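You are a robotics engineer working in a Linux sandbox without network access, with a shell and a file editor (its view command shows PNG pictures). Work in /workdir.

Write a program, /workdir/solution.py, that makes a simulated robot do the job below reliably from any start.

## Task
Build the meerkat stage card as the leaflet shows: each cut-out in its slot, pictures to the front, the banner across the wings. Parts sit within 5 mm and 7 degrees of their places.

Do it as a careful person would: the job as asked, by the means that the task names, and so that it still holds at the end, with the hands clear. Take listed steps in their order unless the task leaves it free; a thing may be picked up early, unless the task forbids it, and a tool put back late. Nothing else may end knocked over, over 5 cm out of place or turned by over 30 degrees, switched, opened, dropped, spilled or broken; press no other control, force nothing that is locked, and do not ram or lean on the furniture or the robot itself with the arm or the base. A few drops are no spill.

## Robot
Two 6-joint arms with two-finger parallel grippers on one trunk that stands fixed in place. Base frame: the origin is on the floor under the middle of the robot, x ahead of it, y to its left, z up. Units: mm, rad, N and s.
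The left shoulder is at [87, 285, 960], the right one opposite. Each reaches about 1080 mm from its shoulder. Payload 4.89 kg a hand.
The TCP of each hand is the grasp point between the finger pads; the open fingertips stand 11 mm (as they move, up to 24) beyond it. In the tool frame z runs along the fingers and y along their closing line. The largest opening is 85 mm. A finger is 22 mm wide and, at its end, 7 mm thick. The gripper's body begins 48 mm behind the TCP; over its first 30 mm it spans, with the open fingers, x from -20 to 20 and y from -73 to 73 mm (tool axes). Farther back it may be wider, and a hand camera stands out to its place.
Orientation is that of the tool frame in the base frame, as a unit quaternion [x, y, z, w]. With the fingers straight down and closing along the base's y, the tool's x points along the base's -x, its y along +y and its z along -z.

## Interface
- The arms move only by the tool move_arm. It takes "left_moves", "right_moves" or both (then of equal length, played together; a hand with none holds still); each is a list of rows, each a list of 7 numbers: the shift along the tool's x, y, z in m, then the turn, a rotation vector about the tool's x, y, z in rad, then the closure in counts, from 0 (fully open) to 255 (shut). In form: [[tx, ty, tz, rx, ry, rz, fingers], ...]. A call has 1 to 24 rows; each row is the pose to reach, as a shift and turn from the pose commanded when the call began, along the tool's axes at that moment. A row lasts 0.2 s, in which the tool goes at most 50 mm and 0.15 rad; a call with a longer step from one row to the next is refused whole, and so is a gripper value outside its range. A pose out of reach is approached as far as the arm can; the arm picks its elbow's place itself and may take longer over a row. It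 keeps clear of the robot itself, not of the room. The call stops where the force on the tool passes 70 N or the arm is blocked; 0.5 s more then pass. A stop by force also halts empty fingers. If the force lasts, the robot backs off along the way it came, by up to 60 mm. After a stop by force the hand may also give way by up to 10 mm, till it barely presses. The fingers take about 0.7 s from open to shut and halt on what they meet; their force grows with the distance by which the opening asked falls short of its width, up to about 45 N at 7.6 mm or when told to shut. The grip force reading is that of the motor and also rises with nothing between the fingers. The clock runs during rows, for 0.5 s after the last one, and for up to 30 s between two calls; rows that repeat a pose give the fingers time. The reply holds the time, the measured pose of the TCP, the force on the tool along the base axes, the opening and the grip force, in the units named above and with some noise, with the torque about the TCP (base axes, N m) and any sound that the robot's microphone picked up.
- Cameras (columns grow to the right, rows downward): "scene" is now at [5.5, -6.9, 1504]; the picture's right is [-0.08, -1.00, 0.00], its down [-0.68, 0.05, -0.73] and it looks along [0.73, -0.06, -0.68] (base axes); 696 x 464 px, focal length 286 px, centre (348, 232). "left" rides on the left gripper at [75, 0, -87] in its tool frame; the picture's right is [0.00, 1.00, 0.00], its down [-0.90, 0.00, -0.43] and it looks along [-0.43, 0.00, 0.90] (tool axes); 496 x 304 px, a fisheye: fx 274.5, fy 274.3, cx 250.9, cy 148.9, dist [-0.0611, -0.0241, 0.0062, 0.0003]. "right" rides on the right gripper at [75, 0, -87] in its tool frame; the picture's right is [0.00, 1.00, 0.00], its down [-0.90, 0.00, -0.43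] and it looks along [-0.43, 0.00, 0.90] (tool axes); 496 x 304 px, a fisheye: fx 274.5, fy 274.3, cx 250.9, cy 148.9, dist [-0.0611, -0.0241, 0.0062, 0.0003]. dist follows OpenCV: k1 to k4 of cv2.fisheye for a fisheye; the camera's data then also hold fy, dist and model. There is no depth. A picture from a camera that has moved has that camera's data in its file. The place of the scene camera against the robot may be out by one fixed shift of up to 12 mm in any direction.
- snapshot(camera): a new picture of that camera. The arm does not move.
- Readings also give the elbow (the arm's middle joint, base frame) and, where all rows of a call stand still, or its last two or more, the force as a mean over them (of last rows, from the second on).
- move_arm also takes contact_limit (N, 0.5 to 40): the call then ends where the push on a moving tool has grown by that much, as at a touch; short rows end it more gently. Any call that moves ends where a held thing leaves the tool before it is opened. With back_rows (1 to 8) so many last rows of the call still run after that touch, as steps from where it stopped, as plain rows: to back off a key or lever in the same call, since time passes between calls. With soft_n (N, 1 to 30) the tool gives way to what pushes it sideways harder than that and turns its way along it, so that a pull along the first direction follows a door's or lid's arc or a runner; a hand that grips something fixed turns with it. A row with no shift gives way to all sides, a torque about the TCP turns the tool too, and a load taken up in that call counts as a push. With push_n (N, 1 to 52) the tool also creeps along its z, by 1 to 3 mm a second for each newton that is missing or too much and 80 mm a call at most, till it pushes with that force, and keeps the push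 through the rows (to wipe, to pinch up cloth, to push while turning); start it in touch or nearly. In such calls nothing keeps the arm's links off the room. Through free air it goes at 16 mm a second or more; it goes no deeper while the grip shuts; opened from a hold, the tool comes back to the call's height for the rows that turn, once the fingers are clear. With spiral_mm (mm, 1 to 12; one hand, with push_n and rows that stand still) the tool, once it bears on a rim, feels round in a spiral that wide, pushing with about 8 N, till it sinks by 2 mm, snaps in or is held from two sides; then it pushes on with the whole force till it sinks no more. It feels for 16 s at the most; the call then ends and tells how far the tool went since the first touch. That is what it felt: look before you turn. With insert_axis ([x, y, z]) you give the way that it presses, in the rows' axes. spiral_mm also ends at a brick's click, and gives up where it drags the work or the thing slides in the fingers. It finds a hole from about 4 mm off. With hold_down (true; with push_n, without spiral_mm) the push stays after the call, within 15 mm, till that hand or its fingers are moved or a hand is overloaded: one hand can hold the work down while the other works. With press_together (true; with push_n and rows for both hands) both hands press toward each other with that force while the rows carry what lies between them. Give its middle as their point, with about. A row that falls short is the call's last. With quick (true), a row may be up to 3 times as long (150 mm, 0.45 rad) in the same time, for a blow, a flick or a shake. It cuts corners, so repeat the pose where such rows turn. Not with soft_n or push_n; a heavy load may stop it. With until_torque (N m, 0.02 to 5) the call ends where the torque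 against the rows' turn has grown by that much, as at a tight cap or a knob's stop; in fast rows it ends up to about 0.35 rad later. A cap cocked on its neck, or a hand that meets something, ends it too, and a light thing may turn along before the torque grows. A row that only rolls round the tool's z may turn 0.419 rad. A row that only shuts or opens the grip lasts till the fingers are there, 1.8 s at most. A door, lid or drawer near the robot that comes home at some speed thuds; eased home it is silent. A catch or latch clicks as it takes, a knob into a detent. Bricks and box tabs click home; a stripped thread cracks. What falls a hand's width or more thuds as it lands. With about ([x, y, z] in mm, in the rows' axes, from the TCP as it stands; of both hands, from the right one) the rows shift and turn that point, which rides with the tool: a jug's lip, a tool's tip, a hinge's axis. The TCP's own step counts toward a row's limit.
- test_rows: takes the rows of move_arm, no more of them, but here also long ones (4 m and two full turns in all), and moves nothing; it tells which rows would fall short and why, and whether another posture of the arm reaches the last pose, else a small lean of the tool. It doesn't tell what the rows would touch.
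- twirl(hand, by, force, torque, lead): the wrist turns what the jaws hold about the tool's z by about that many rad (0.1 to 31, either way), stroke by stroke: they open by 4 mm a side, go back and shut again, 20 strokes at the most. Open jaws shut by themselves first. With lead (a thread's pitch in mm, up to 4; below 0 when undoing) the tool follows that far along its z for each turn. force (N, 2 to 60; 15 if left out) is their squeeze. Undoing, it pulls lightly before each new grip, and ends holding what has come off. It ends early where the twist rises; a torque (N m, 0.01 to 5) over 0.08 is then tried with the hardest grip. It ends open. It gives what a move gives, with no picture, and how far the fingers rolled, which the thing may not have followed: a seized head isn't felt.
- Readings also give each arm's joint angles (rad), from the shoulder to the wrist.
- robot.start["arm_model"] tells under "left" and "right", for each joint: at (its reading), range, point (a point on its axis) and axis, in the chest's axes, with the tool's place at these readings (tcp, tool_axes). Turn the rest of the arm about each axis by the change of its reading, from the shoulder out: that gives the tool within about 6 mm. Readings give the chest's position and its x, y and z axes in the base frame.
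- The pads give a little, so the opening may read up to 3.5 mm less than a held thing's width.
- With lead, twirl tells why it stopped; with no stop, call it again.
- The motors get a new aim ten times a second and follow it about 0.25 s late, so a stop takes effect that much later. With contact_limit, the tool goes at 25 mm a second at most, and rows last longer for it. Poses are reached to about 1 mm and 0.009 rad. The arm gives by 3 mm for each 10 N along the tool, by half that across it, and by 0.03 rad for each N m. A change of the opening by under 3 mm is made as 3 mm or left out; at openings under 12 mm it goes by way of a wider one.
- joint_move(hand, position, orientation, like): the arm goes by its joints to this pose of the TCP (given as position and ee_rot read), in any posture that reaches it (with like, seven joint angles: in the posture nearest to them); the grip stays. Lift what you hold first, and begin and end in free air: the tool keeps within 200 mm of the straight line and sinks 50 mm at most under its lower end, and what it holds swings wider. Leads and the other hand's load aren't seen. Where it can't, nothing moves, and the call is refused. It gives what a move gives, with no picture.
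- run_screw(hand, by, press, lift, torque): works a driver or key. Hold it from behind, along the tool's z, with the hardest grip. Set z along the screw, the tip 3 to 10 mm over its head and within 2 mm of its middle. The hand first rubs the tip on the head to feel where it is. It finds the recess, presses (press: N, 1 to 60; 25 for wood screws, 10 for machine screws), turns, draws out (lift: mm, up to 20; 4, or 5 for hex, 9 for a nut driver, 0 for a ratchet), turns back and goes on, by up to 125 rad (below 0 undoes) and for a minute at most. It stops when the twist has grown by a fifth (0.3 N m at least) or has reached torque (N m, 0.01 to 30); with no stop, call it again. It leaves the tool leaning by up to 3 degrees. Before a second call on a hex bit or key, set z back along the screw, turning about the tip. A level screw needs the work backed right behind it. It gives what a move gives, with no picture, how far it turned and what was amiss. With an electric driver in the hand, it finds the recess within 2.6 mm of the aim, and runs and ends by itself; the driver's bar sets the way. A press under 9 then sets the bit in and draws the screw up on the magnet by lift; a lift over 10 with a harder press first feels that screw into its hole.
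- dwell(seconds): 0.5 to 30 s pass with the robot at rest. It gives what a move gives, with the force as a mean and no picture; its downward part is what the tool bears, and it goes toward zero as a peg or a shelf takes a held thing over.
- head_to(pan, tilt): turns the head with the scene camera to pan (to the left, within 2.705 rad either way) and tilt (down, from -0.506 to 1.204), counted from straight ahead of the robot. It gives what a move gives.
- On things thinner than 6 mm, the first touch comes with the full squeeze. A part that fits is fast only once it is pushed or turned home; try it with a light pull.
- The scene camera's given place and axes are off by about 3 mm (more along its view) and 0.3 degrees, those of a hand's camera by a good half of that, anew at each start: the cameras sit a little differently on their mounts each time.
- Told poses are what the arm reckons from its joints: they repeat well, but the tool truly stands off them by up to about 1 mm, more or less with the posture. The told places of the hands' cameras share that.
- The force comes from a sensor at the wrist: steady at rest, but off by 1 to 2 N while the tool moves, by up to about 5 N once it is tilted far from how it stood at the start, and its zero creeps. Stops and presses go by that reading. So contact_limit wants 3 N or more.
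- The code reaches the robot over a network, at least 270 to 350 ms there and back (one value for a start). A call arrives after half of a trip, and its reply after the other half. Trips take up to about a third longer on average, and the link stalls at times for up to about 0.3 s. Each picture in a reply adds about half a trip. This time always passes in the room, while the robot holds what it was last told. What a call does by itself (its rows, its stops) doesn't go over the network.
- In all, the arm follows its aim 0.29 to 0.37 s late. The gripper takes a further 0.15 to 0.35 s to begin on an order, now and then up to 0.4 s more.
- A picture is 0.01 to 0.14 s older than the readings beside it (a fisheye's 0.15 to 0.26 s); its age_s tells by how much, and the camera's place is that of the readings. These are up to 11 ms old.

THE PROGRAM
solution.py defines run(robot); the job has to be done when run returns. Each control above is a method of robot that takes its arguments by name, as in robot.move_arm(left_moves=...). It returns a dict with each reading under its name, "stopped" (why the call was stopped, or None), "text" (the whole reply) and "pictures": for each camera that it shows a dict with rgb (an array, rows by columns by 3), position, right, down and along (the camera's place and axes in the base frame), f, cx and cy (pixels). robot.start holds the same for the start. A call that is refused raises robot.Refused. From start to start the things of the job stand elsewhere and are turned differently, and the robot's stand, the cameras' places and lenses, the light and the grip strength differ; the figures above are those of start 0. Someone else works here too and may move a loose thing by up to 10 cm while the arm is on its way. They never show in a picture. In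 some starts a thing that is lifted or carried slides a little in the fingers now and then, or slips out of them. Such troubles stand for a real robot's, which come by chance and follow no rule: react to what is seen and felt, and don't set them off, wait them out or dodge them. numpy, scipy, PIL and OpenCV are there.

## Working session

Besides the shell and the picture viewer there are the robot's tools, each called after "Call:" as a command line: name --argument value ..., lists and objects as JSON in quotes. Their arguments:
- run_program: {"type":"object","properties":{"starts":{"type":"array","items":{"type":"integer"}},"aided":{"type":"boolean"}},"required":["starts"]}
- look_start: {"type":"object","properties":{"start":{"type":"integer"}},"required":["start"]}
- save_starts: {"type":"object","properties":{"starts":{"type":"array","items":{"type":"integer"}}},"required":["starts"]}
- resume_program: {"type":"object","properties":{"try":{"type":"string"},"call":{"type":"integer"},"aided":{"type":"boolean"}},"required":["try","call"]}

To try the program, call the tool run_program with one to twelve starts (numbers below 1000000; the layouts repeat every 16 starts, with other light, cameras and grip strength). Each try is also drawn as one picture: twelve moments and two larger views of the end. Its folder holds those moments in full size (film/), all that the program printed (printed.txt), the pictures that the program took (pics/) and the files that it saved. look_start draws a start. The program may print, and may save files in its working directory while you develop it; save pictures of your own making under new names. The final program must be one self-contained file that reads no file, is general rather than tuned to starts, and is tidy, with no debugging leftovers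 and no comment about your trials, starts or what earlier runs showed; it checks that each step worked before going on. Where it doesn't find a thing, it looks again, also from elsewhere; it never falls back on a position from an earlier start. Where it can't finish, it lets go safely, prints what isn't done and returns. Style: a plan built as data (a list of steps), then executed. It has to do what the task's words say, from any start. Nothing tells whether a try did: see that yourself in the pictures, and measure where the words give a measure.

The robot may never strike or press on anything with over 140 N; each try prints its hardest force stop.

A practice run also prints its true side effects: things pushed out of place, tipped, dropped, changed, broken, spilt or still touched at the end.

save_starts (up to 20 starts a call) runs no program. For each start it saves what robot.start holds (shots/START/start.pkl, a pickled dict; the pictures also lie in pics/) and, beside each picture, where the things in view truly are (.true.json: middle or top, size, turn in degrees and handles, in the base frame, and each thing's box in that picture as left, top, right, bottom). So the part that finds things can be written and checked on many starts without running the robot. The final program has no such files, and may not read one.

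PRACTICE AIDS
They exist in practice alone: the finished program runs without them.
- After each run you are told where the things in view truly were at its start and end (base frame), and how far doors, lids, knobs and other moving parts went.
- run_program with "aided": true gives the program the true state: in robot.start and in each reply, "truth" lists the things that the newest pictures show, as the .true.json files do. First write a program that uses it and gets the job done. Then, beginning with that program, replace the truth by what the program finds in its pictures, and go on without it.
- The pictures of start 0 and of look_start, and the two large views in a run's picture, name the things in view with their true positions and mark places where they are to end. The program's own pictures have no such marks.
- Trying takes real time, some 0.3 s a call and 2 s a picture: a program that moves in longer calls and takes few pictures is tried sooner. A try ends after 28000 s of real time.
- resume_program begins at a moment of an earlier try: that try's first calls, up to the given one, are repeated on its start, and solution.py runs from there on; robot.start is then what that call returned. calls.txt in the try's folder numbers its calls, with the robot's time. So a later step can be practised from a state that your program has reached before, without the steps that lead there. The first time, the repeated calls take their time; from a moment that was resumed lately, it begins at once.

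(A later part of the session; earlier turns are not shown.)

Call:
run_program --starts '[0]' --aided true

```text
start 0: the program ran to its end; ended at 32 s after 24 calls; force stops 0; side effects: none; picture: runs/003_start0/film.png
truly, at the start (base frame, mm): sky panel middle [915.0, 275.0, 807.0], turned -90.0 degrees; sun cut-out middle [860.0, 235.0, 800.0], turned -90.0 degrees; high dune cut-out middle [805.0, -335.0, 777.0], turned -90.0 degrees; low dune cut-out middle [750.0, 230.0, 772.0], turned -90.0 degrees; tree cut-out middle [860.0, -240.0, 793.0], turned -90.0 degrees; termite mound cut-out middle [805.0, 275.0, 781.0], turned -90.0 degrees; trotting meerkat cut-out middle [750.0, 330.0, 777.0], turned -90.0 degrees; standing meerkat cut-out middle [805.0, 337.0, 790.0], turned -90.0 degrees; meerkat pup cut-out middle [695.0, 213.0, 771.0], turned -90.0 degrees; grass cut-out middle [695.0, 335.0, 762.0], turned -90.0 degrees; grass cut-out middle [805.0, -225.0, 762.0], turned -90.0 degrees; boulder cut-out middle [695.0, 275.0, 762.0], turned -90.0 degrees; aloe cut-out middle [805.0, 213.0, 768.0], turned -90.0 degrees; purple wing middle [860.0, 335.0, 811.0], turned -90.0 degrees; purple wing middle [860.0, -350.0, 811.0], turned -90.0 degrees; greeting banner middle [750.0, -295.0, 763.0], turned -90.0 degrees
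truly, at the end (base frame, mm): sky panel middle [915.0, 275.0, 807.0], turned -90.0 degrees; sun cut-out middle [860.0, 235.0, 800.0], turned -90.0 degrees; high dune cut-out middle [805.0, -335.0, 777.0], turned -90.0 degrees; low dune cut-out middle [750.0, 230.0, 772.0], turned -90.0 degrees; tree cut-out middle [860.0, -240.0, 793.0], turned -90.0 degrees; termite mound cut-out middle [805.0, 275.0, 781.0], turned -90.0 degrees; trotting meerkat cut-out middle [750.0, 330.0, 777.0], turned -90.0 degrees; standing meerkat cut-out middle [805.0, 337.0, 790.0], turned -90.0 degrees; meerkat pup cut-out middle [695.0, 213.0, 771.0], turned -90.0 degrees; grass cut-out middle [695.0, 335.0, 762.0], turned -90.0 degrees; grass cut-out middle [805.0, -225.0, 762.0], turned -90.0 degrees; boulder cut-out middle [695.0, 275.0, 762.0], turned -90.0 degrees; aloe cut-out middle [805.0, 213.0, 768.0], turned -90.0 degrees; purple wing middle [860.0, 335.0, 811.0], turned -90.0 degrees; purple wing middle [860.0, -350.0, 811.0], turned -90.0 degrees; greeting banner middle [750.0, -295.0, 763.0], turned -90.0 degrees
t: 2.2
left_position: [655.4, 401.5, 1077.6]
left_ee_rot: [0.0, 1.0, 0.0, 0.0]
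left_force: [-0.1, -0.6, -0.3]
left_moment: [0.06, 0.0, 0.0]
left_finger_gap: 85.2
left_grip_force: 0.1
left_joint angles: [-0.195, 0.218, 0.0, 1.494, 1.712, 1.571, -0.195]
left_elbow: [152.1, 430.9, 1375.1]
right_position: [799.2, -0.4, 1001.1]
right_ee_rot: [0.002, 0.906, -0.001, 0.423]
right_force: [0.3, 0.3, 0.3]
right_moment: [0.0, 0.08, -0.11]
right_finger_gap: 85.2
right_grip_force: 0.1
right_joint angles: [0.454, 0.707, 0.0, 1.396, 2.923, 1.916, 0.307]
right_elbow: [305.0, -292.0, 1282.9]
right joints allow a turn about the tool's z of: [2.618, -3.316]
chest position: [0.0, -0.2, 960.0]
chest axes: [[1.0, 0.0001, 0.0001], [-0.0001, 1.0, 0.0], [-0.0001, 0.0, 1.0]]
head pan, tilt: [-0.075, 0.749]
dict_keys(['stopped', 'text', 't', 'left_position', 'left_ee_rot', 'left_force', 'left_moment', 'left_finger_gap', 'left_grip_force', 'left_joint angles', 'left_elbow', 'right_position', 'right_ee_rot', 'right_force', 'right_moment', 'right_finger_gap', 'right_grip_force', 'right_joint angles', 'right_elbow', "right joints allow a turn about the tool's z of", 'chest position', 'chest axes', 'head pan, tilt', 'truth', 'pictures']) dict_keys([])
[909.3, 69.5, 1009.6] None
[909.8, -70.5, 1010.7] None
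[909.8, 70.4, 930.1] None
[909.7, -70.3, 929.9] None
```

```bash
cd /workdir/runs/003_start0; ls . pics; cat calls.txt | head -5; python3 -c "
import cv2,numpy as np
def L(n,s=2): return cv2.resize(cv2.imread(n+'.png')[::-1,::-1],None,fx=s,fy=s,interpolation=cv2.INTER_CUBIC)
cv2.imwrite('/workdir/pics/a.png',np.vstack([np.hstack([L('leaf1'),L('leaf2')]),np.hstack([L('leaf3'),L('leaf4')])]))
cv2.imwrite('/workdir/pics/b.png',np.vstack([np.hstack([L('base0'),L('base1')]),np.hstack([L('leaf0'),L('rack0')])]))
cv2.imwrite('/workdir/pics/c.png',np.vstack([np.hstack([L('rack2'),L('rack3')]),np.hstack([L('rack1'),L('rack0')])]))
"
```

```text
.:
base0.png
base1.png
calls.txt
film
film.png
leaf0.png
leaf1.png
leaf2.png
leaf3.png
leaf4.png
log.pkl
pics
printed.txt
rack0.png
rack1.png
rack2.png
rack3.png
solution.py

pics:
000_left.json
000_left.png
000_right.json
000_right.png
000_scene.json
000_scene.png
002_right.json
002_right.png
004_right.json
004_right.png
007_right.json
007_right.png
009_right.json
009_right.png
011_right.json
011_right.png
015_right.json
015_right.png
017_right.json
017_right.png
021_right.json
021_right.png
023_right.json
023_right.png
026_left.json
026_left.png
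029_left.json
029_left.png
1 2.2 s move_arm
2 2.6 s snapshot
3 4.5 s move_arm
4 4.8 s snapshot
5 6.8 s move_arm
```

View /workdir/pics/a.png

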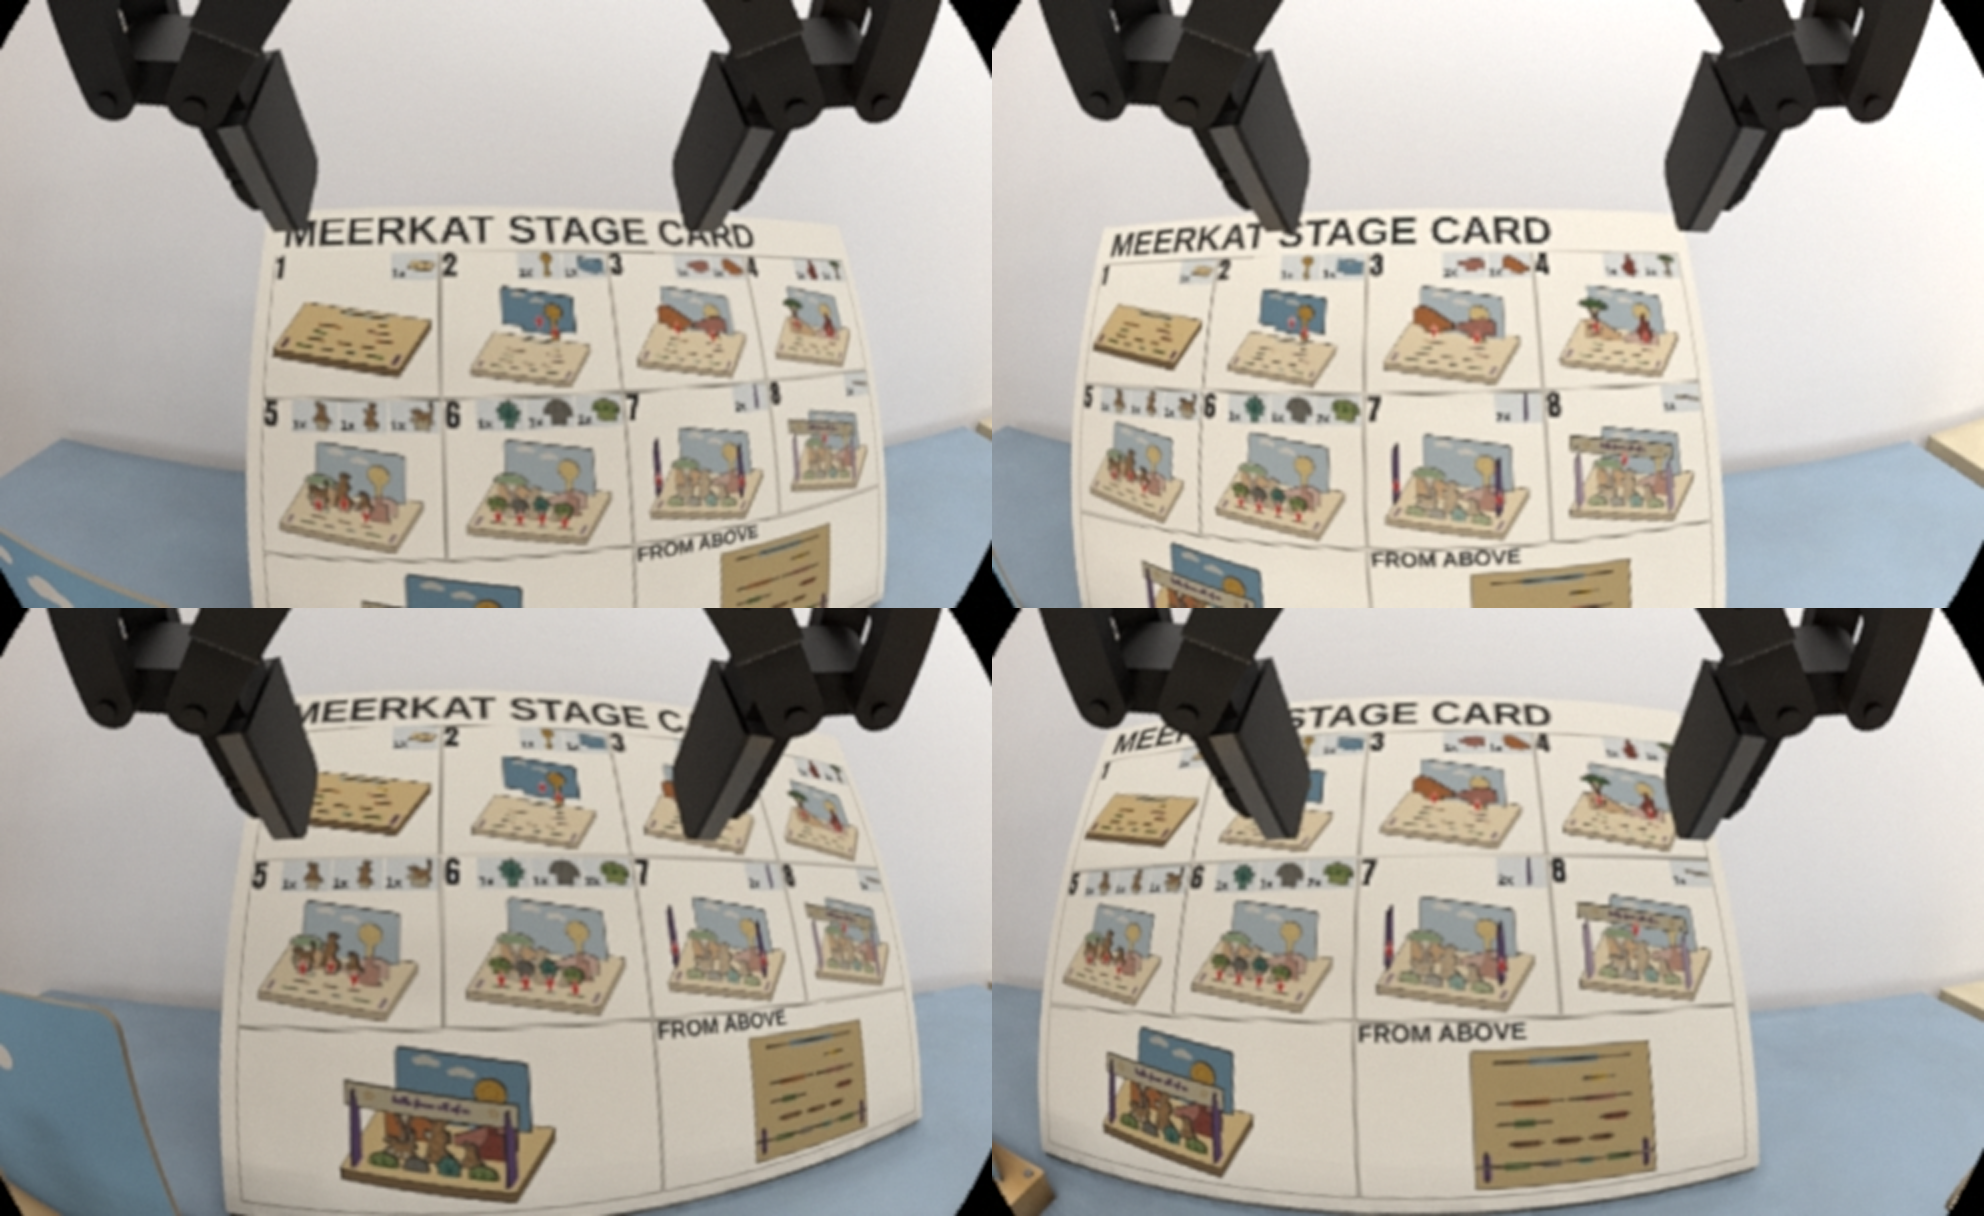

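View /workdir/pics/b.png

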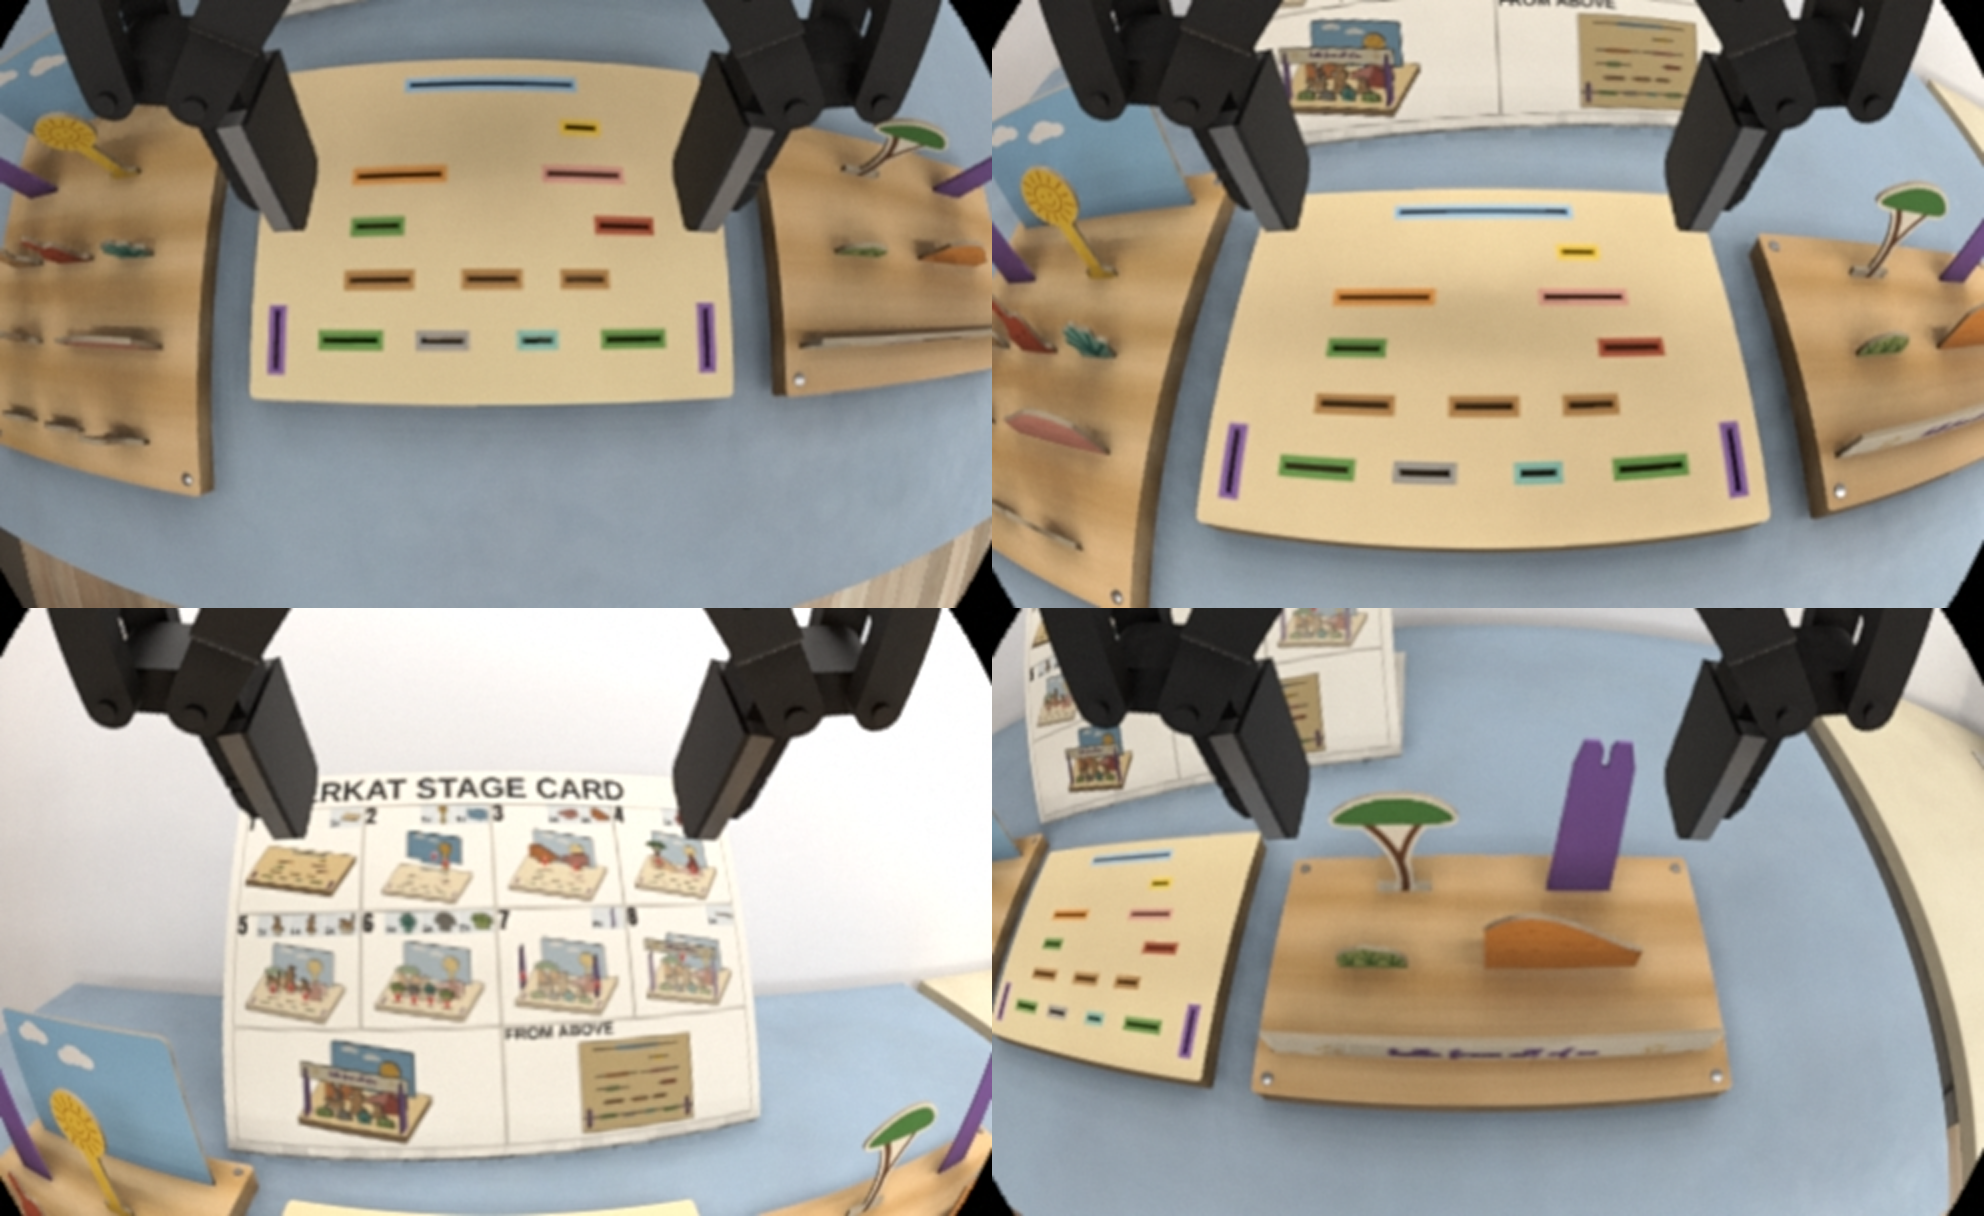

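View /workdir/pics/c.png

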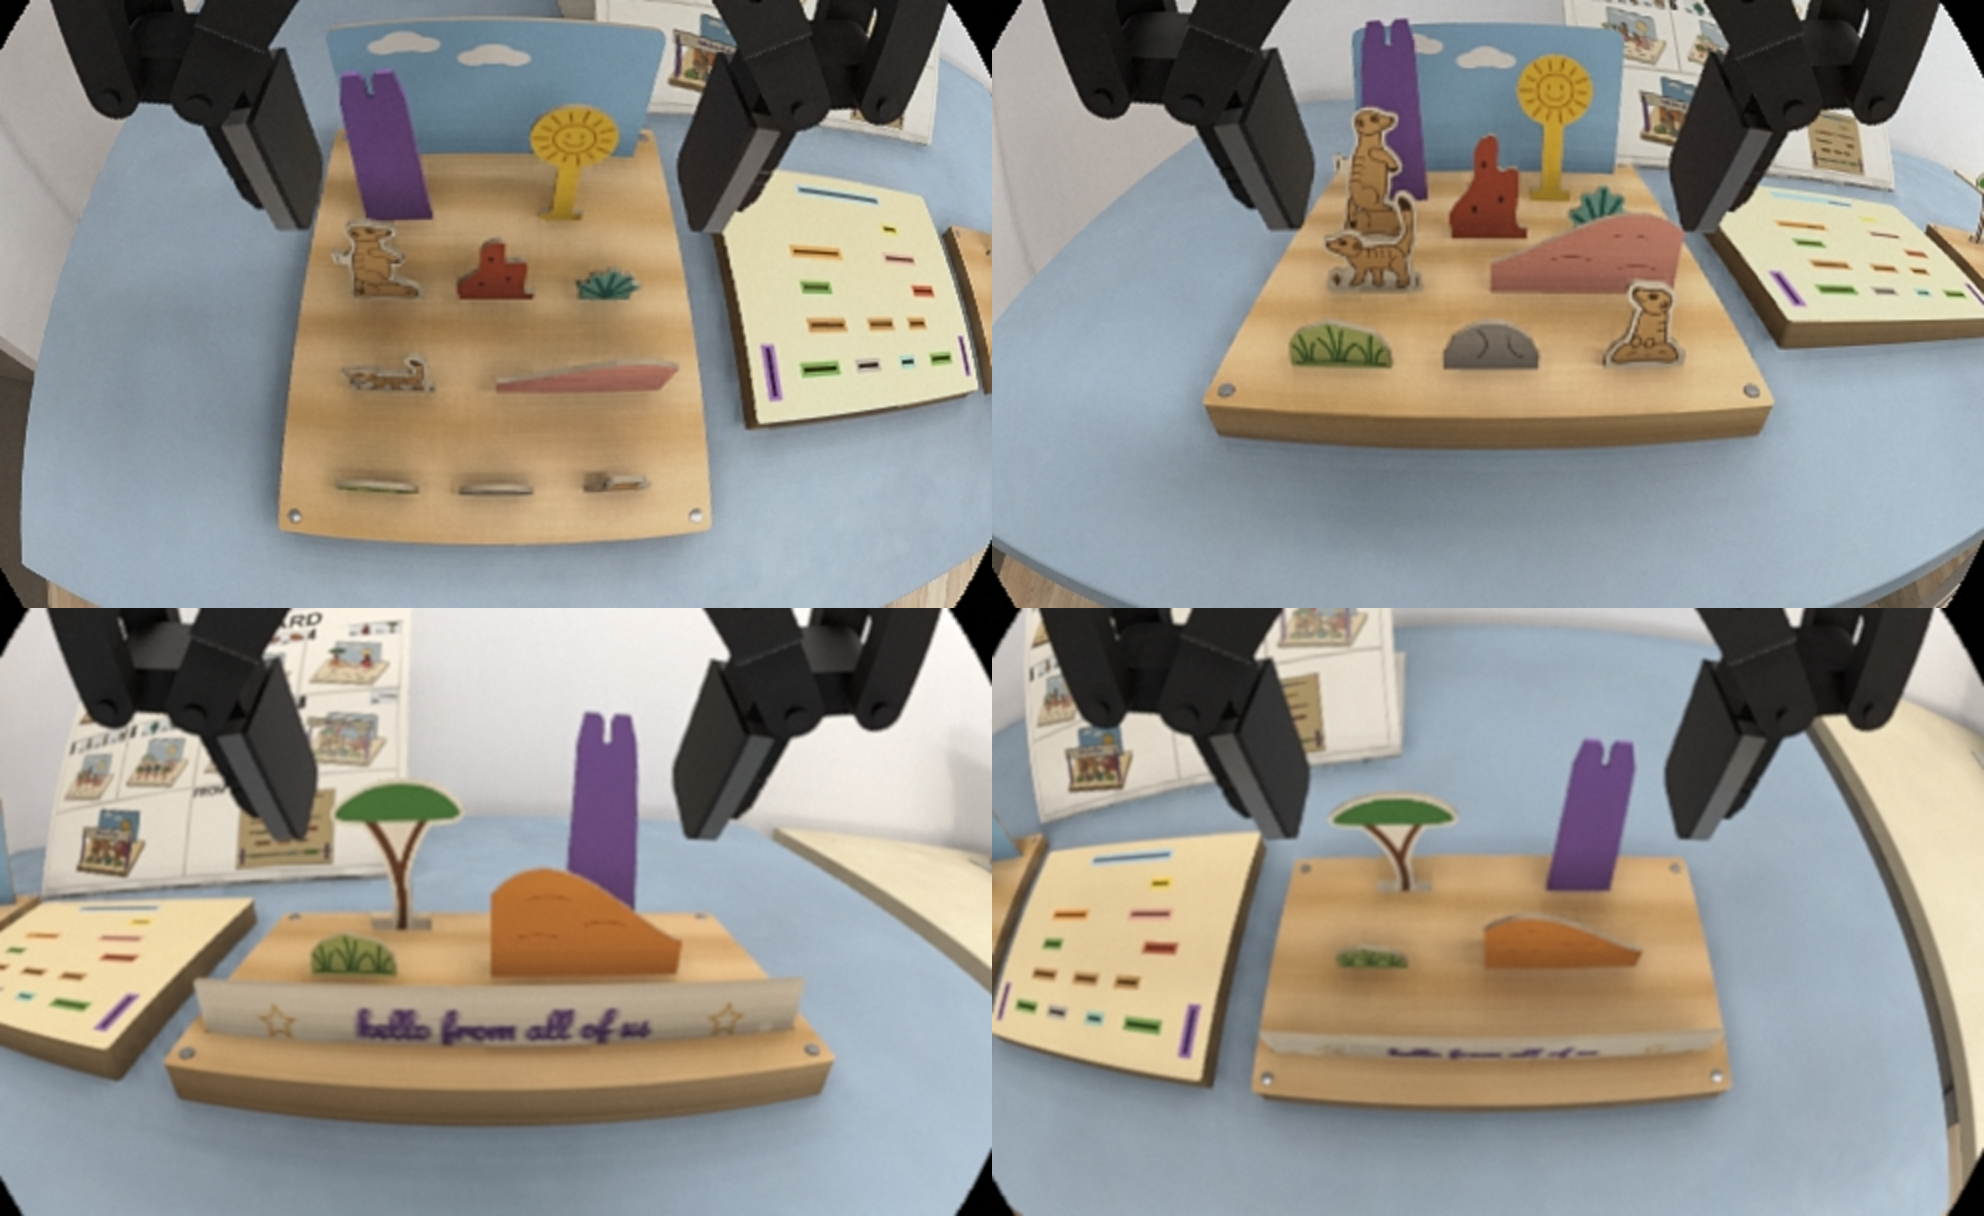

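```bash
cd /workdir; cat > dev/cam.py <<'EOF'
import numpy as np, cv2, pickle, json
from scipy.spatial.transform import Rotation as Rot
def axes(pic):
    M=np.array([pic['right'],pic['down'],pic['along']],float).T
    u,s,vt=np.linalg.svd(M); return u@vt
def project(pic,P,pos=None,M=None):
    M=axes(pic) if M is None else M; pos=np.array(pic['position']) if pos is None else pos
    c=(np.asarray(P,float)-pos)@M
    if 'dist' in pic:
        r=np.hypot(c[...,0],c[...,1])+1e-12; th=np.arctan2(r,c[...,2]); k=pic['dist']; t2=th*th
        td=th*(1+t2*(k[0]+t2*(k[1]+t2*(k[2]+t2*k[3]))))
        return np.stack([pic['f']*td*c[...,0]/r+pic['cx'],pic['fy']*td*c[...,1]/r+pic['cy']],-1)
    return np.stack([pic['f']*c[...,0]/c[...,2]+pic['cx'],pic['f']*c[...,1]/c[...,2]+pic['cy']],-1)
def rays(pic,uv,M=None):
    M=axes(pic) if M is None else M
    uv=np.asarray(uv,float)
    x=(uv[...,0]-pic['cx'])/pic['f']; y=(uv[...,1]-pic['cy'])/pic.get('fy',pic['f'])
    if 'dist' in pic:
        td=np.hypot(x,y)+1e-12; th=td.copy(); k=pic['dist']
        for _ in range(20):
            t2=th*th; th=td/(1+t2*(k[0]+t2*(k[1]+t2*(k[2]+t2*k[3]))))
        d=np.stack([np.sin(th)*x/td,np.sin(th)*y/td,np.cos(th)],-1)
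    else:
        d=np.stack([x,y,np.ones_like(x)],-1); d/=np.linalg.norm(d,axis=-1,keepdims=True)
    return d@M.T
def rectify(pic,o,u,v,w,h,s=4,pos=None,M=None):
    """o: top-left corner; u: along columns; v: along rows; w,h mm; s px/mm"""
    a,b=np.meshgrid((np.arange(int(w*s))+.5)/s,(np.arange(int(h*s))+.5)/s)
    P=np.array(o,float)+a[...,None]*np.array(u,float)+b[...,None]*np.array(v,float)
    q=project(pic,P,pos,M).astype(np.float32)
    return cv2.remap(pic['rgb'],q[...,0],q[...,1],cv2.INTER_CUBIC)
def save(n,im): cv2.imwrite('/workdir/pics/'+n+'.png',np.ascontiguousarray(im[...,::-1] if im.ndim==3 else im))
EOF
cat > dev/t1.py <<'EOF'
import sys; sys.path.insert(0,'/workdir/dev')
from cam import *
log=pickle.load(open('/workdir/runs/003_start0/log.pkl','rb'))
ims=[]
for n in ['base0','base1']:
    pic=log[n]['pictures']['right']; print(pic['position'],log[n]['right_position'],log[n]['right_ee_rot'])
    im=rectify(pic,[920,140,760],[0,-1,0],[-1,0,0],280,220,3)
    ims.append(im)
    g=cv2.GaussianBlur(im.astype(float).max(-1),(0,0),1)
    m=(g<95).astype(np.uint8)
    k,lab,st,ce=cv2.connectedComponentsWithStats(m)
    for i in range(1,k):
        if 50<st[i,4]<3000: print(n,'x %.1f y %.1f  w %.1f h %.1f'%(920-(ce[i,1]+.5)/3,140-(ce[i,0]+.5)/3,st[i,2]/3,st[i,3]/3))
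save('a',np.hstack(ims))
print(log['base0']['truth'][:2])
EOF
python3 dev/t1.py
```

```text
Traceback (most recent call last):
  File "/workdir/dev/t1.py", line 6, in <module>
    pic=log[n]['pictures']['right']; print(pic['position'],log[n]['right_position'],log[n]['right_ee_rot'])
                                                           ~~~~~~^^^^^^^^^^^^^^^^^^
KeyError: 'right_position'
```

View /workdir/pics/a.png

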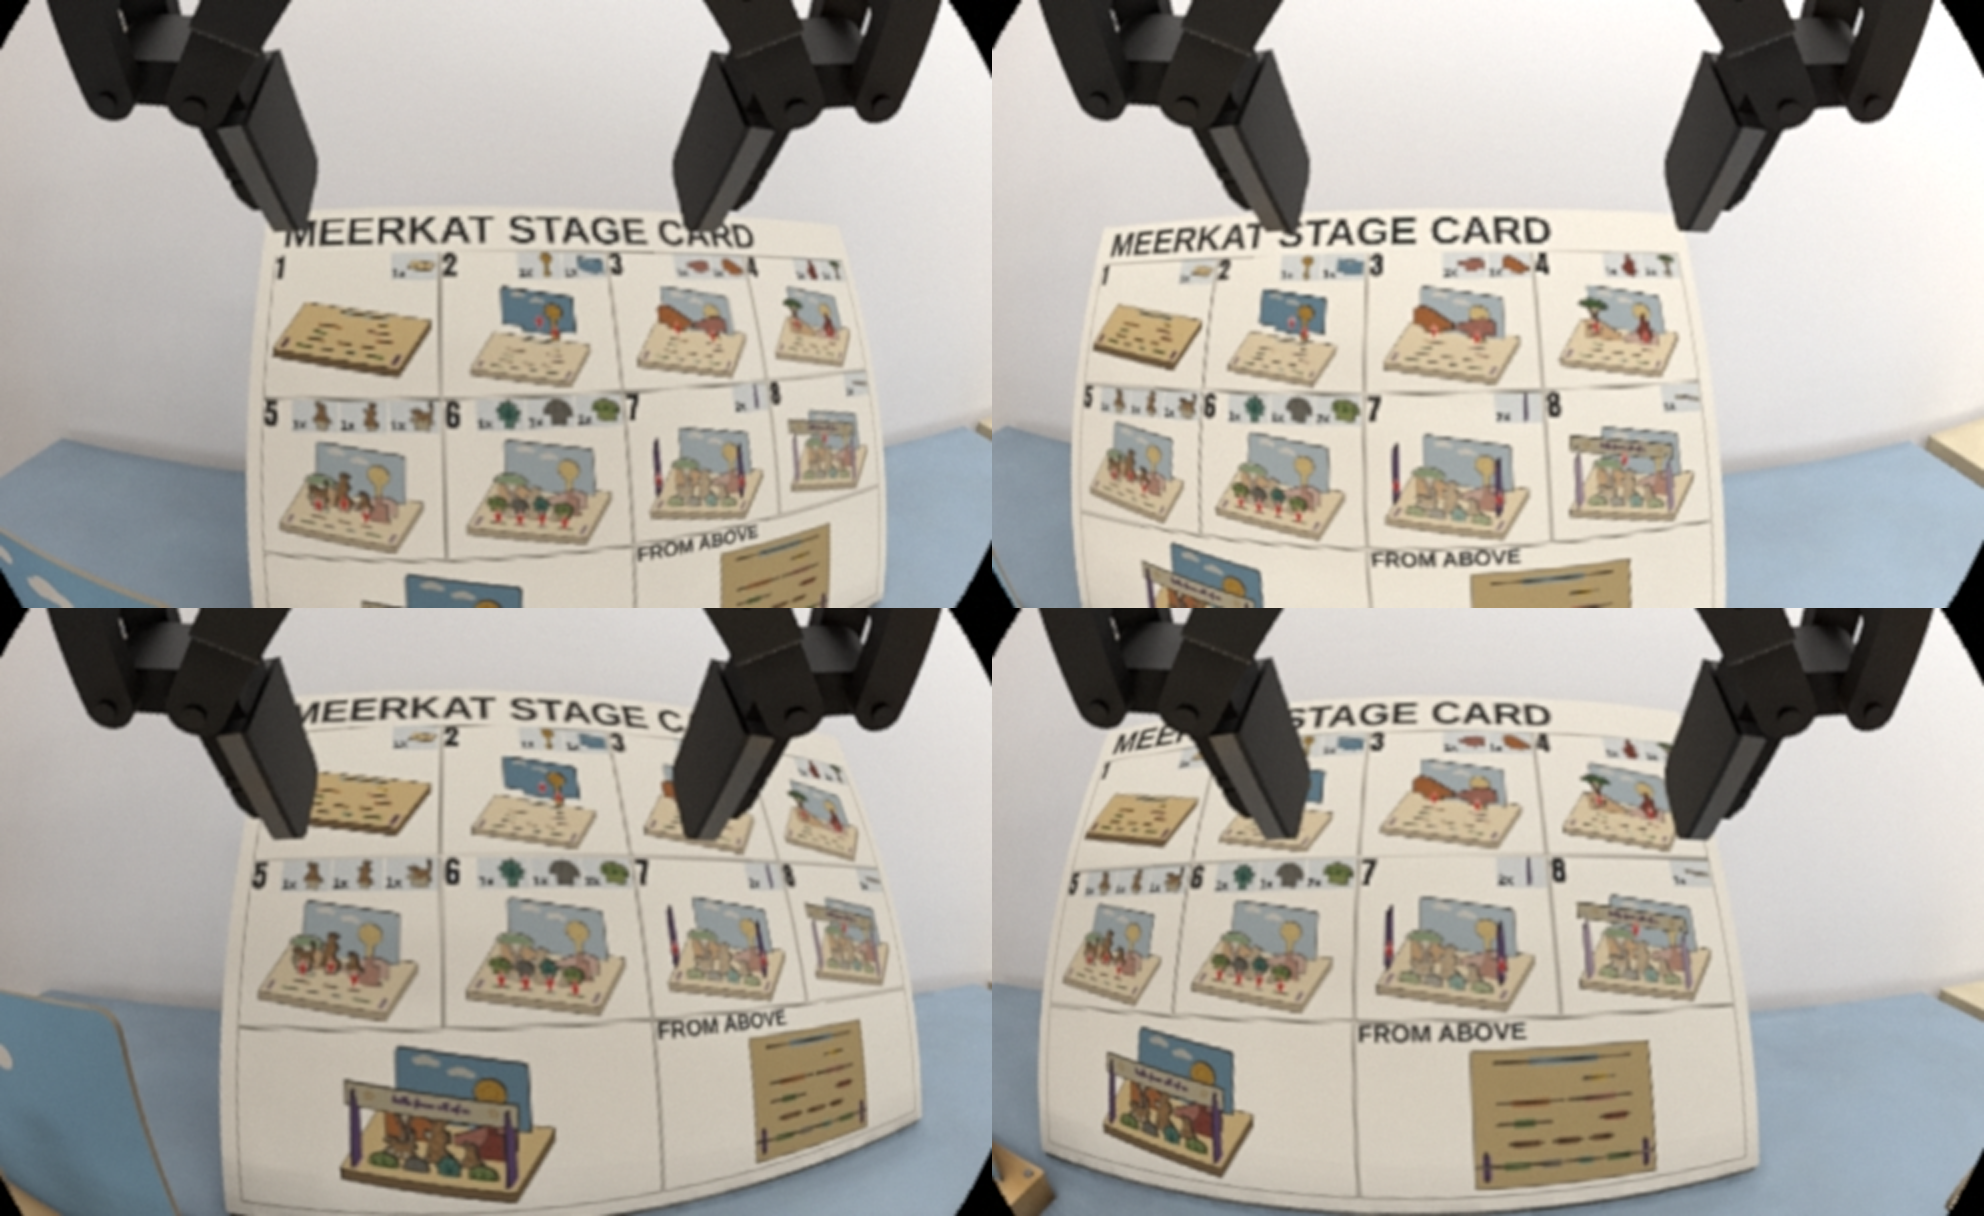

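```bash
cd /workdir; sed -i "s/print(pic\['position'\],log\[n\]\['right_position'\],log\[n\]\['right_ee_rot'\])/print(pic['position'],log[n].keys(),log[n]['text'])/" dev/t1.py; python3 dev/t1.py
```

```text
[ 733.3   -1.3 1023.1] dict_keys(['stopped', 'text', 'taken', 'truth', 'pictures']) taken
base0 x 899.4 y -0.5  w 88.3 h 2.7
base0 x 871.2 y -50.3  w 14.3 h 2.0
base0 x 836.5 y 133.6  w 16.3 h 24.3
base0 x 843.2 y 45.1  w 42.3 h 2.0
base0 x 843.1 y -49.3  w 36.0 h 1.7
base0 x 829.1 y -137.7  w 6.0 h 9.0
base0 x 815.3 y 55.7  w 23.0 h 3.3
base0 x 814.9 y -70.4  w 25.3 h 2.7
base0 x 787.2 y 53.4  w 29.0 h 2.3
base0 x 787.0 y -2.5  w 23.0 h 2.0
base0 x 786.8 y -48.6  w 17.7 h 1.7
base0 x 756.7 y 108.0  w 3.3 h 30.0
base0 x 757.0 y -112.5  w 3.3 h 30.0
base0 x 757.0 y 67.8  w 28.3 h 3.3
base0 x 756.9 y -72.3  w 28.3 h 3.7
base0 x 756.6 y 21.5  w 20.3 h 2.7
base0 x 756.7 y -24.1  w 13.3 h 2.7
[695.4  -1.9 973.8] dict_keys(['stopped', 'text', 'taken', 'truth', 'pictures']) taken
base1 x 910.7 y 137.0  w 8.0 h 11.7
base1 x 891.6 y 116.1  w 5.7 h 3.0
base1 x 843.0 y -50.8  w 36.3 h 1.3
base1 x 815.0 y 55.2  w 22.7 h 3.3
base1 x 814.9 y -70.4  w 25.0 h 2.7
base1 x 787.2 y 53.3  w 29.0 h 2.3
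base1 x 786.9 y -2.9  w 23.7 h 2.7
base1 x 786.8 y -48.5  w 18.7 h 2.7
base1 x 757.0 y 107.4  w 2.7 h 29.3
base1 x 756.6 y -112.6  w 3.3 h 29.7
base1 x 757.1 y 67.4  w 28.0 h 3.0
base1 x 757.0 y 21.2  w 20.3 h 2.7
base1 x 757.0 y -24.6  w 14.0 h 2.7
base1 x 756.7 y -72.4  w 28.7 h 3.3
base1 x 700.4 y -0.4  w 43.7 h 1.0
[{'name': 'sky panel', 'centre': [915.0, 275.0, 807.0], 'size': [190.0, 3.0, 126.0], 'yaw': -90.0, 'tilt': 0, 'foot_top_z': [744.0, 870.0]}, {'name': 'sun cut-out', 'centre': [860.0, 235.0, 800.0], 'size': [46.0, 3.0, 111.0], 'yaw': -90.0, 'tilt': 0, 'foot_top_z': [744.0, 855.0]}]
```

View /workdir/pics/a.png

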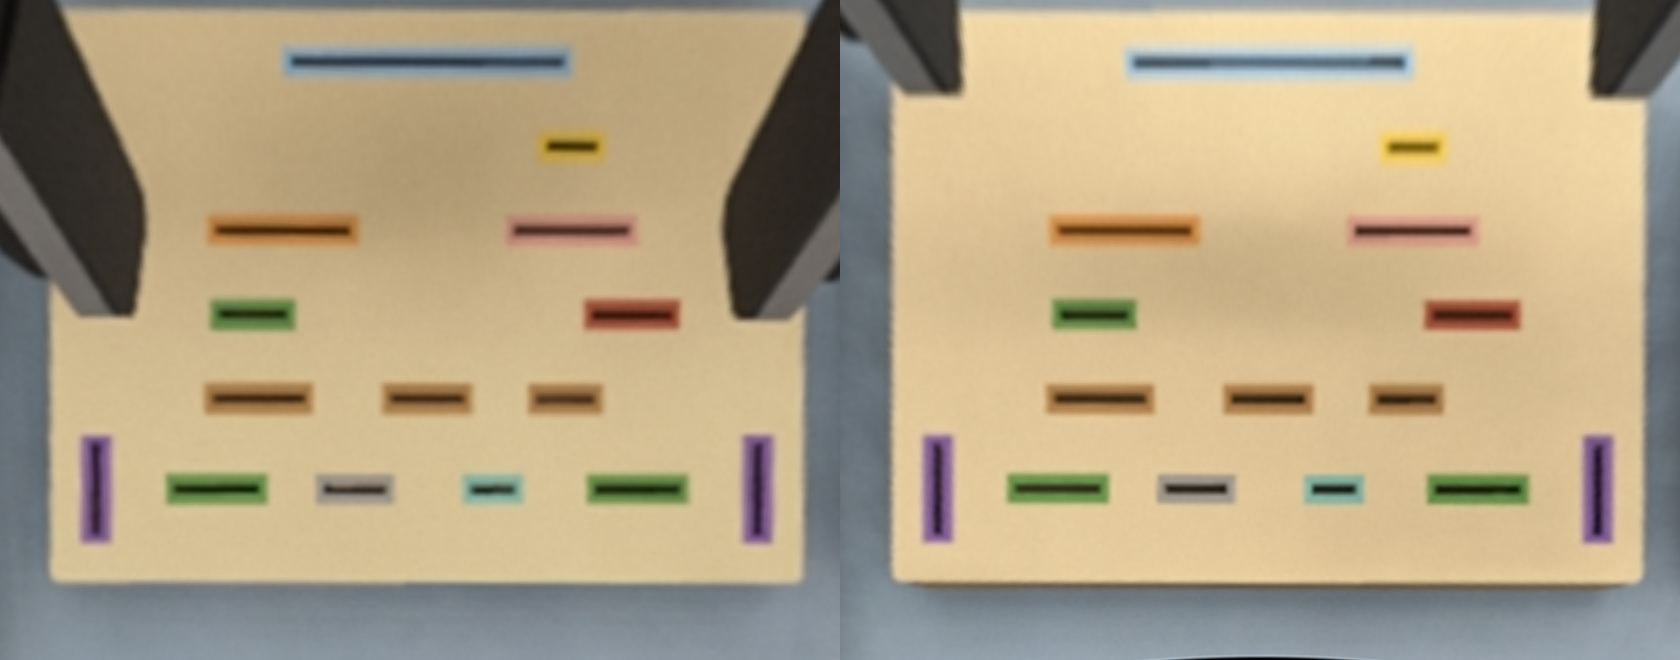

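```bash
cd /workdir; cat > dev/lib0.py <<'EOF'
import numpy as np, cv2, pickle
from scipy.spatial.transform import Rotation as Rot
np.set_printoptions(precision=2,suppress=True,linewidth=200)
def tool_R(yaw, pitch=0.0):
    R0 = np.array([[-1,0,0],[0,1,0],[0,0,-1.]])
    return Rot.from_euler('z', yaw, degrees=True).as_matrix() @ Rot.from_euler('y', -pitch, degrees=True).as_matrix() @ R0
def counts(gap): return float(np.clip(255*(1-gap/85.),0,255))
LOG={}
class Arm:
    def __init__(s, robot, name):
        s.robot=robot; s.name=name; s.grip=0 if robot.start[name+'_finger_gap']>10 else 255
        s.upd(robot.start)
    def upd(s,r):
        s.r=r
        s.p=np.array(r[s.name+'_position'],float)
        s.R=Rot.from_quat(r[s.name+'_ee_rot']).as_matrix()
        s.f=np.array(r[s.name+'_force']); s.m=np.array(r[s.name+'_moment']); s.gap=r[s.name+'_finger_gap']
    def rel(s,d,rv=(0,0,0),step=45,hold=0,**kw):
        d=s.R.T@np.array(d,float); rv=s.R.T@np.array(rv,float)
        n=max(1,int(np.ceil(max(np.linalg.norm(d)/step,np.linalg.norm(rv)/0.14))))
        m=min(n,24-hold)
        rows=[[*(d*i/n/1000),*(rv*i/n),s.grip] for i in range(1,m+1)]
        rows+= [rows[-1]]*hold
        r=s.robot.move_arm(**{s.name+'_moves':[[float(v) for v in q] for q in rows]},**kw)
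        s.upd(r); return m==n
    def go(s, p, R=None, grip=None, step=45, hold=0, fine=0, **kw):
        p=np.array(p,float); R=s.R if R is None else R
        if grip is not None: s.grip=grip
        while not s.rel(p-s.p,Rot.from_matrix(R@s.R.T).as_rotvec(),step,hold,**kw) and not s.r['stopped']: pass
        for i in range(fine):
            if np.linalg.norm(p-s.p)<0.2 and Rot.from_matrix(R@s.R.T).magnitude()<0.003: break
            s.rel(p-s.p,Rot.from_matrix(R@s.R.T).as_rotvec(),hold=1)
    def fingers(s,c):
        s.grip=c; s.rel([0,0,0])
    def say(s,tag):
        print(tag,'t',s.r['t'],'p',s.p,'f',s.f,'m',s.m,'gap',s.gap,s.r[s.name+'_grip_force'],s.r['stopped'] or '', *[l for l in s.r['text'].split('\n') if 'sound' in l or 'hear' in l])
    def shot(s,name):
        r=s.robot.snapshot(camera=s.name); r['state']=s.r; LOG[name]=r
        return r['pictures'][s.name]
def dump(): pickle.dump(LOG,open('log.pkl','wb'))
EOF
cat dev/lib0.py > solution.py; cat >> solution.py <<'EOF'

def run(robot):
    L=Arm(robot,'left'); R=Arm(robot,'right')
    T=robot.start['truth']
    # name, x, y, top, grasp dy, depth
    P=[('sky',915,275,870,-20,20),('sun',860,235,855,0,18),('wingL',860,335,878,0,25),('stand',805,337,835,3,18),('mound',805,275,818,0,18),('aloe',805,213,791,0,15),
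       ('low',750,230,800,-25,15),('trot',750,330,809,-12,20),('pup',695,213,798,-3,15),('boulder',695,275,780,0,12),('grassL',695,335,780,0,12),
       ('tree',860,-240,843,0,15),('wingR',860,-350,878,0,25),('high',805,-335,810,30,15),('grassR',805,-225,780,0,12),('banner',750,-295,782,0,12)]
    for name,x,y,top,dy,dep in P:
        A,B=(L,R) if y>0 else (R,L)
        sg=np.sign(y)
        G=tool_R(-90*sg)
        if name in('sky','tree'):
            A.go([700,350*sg,1020],G,counts(20))
            B.go([560,-200*sg,1050],tool_R(0),0)
            B.go([720,0,960],tool_R(0,60),0,fine=1)
        z=top-dep+24
        A.go([x,y+dy,1020],G,counts(18))
        A.go([x,y+dy,z+30],G,fine=2); A.say(name+' above')
        A.go([x,y+dy,z],G,step=10,contact_limit=6,fine=0); A.go([x,y+dy,z],G,fine=2); A.say(' down')
        A.shot(name+'_pre')
        A.fingers(255); A.say(' shut')
        A.rel([0,0,5],step=3,hold=2); A.say(' up5')
        A.rel([0,0,20],step=5,hold=2); A.say(' up25')
        A.shot(name+'_own')
        A.go([x,y+dy,1040],G)
        big=name in('sky','banner')
        A.go([(820 if big else 770),dy,930+(top-744)/2-dep+24],G,fine=2); A.say(' show')
        B.shot(name+'_face'); LOG[name+'_face']['holder']=A.r
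        A.go([800,dy,1040],G); A.go([x,y+dy,1040],G)
        A.go([x,y+dy,z+22],G,fine=3); A.say(' back')
        A.rel([0,0,-23],step=2,contact_limit=8); A.say(' in'); 
        A.rel([0,0,0],hold=3); A.say(' rest dz=%.1f'%(A.p[2]-z))
        A.fingers(counts(18)); A.go([x,y+dy,1020],G)
        dump()
EOF
```

```text
(no output)
```

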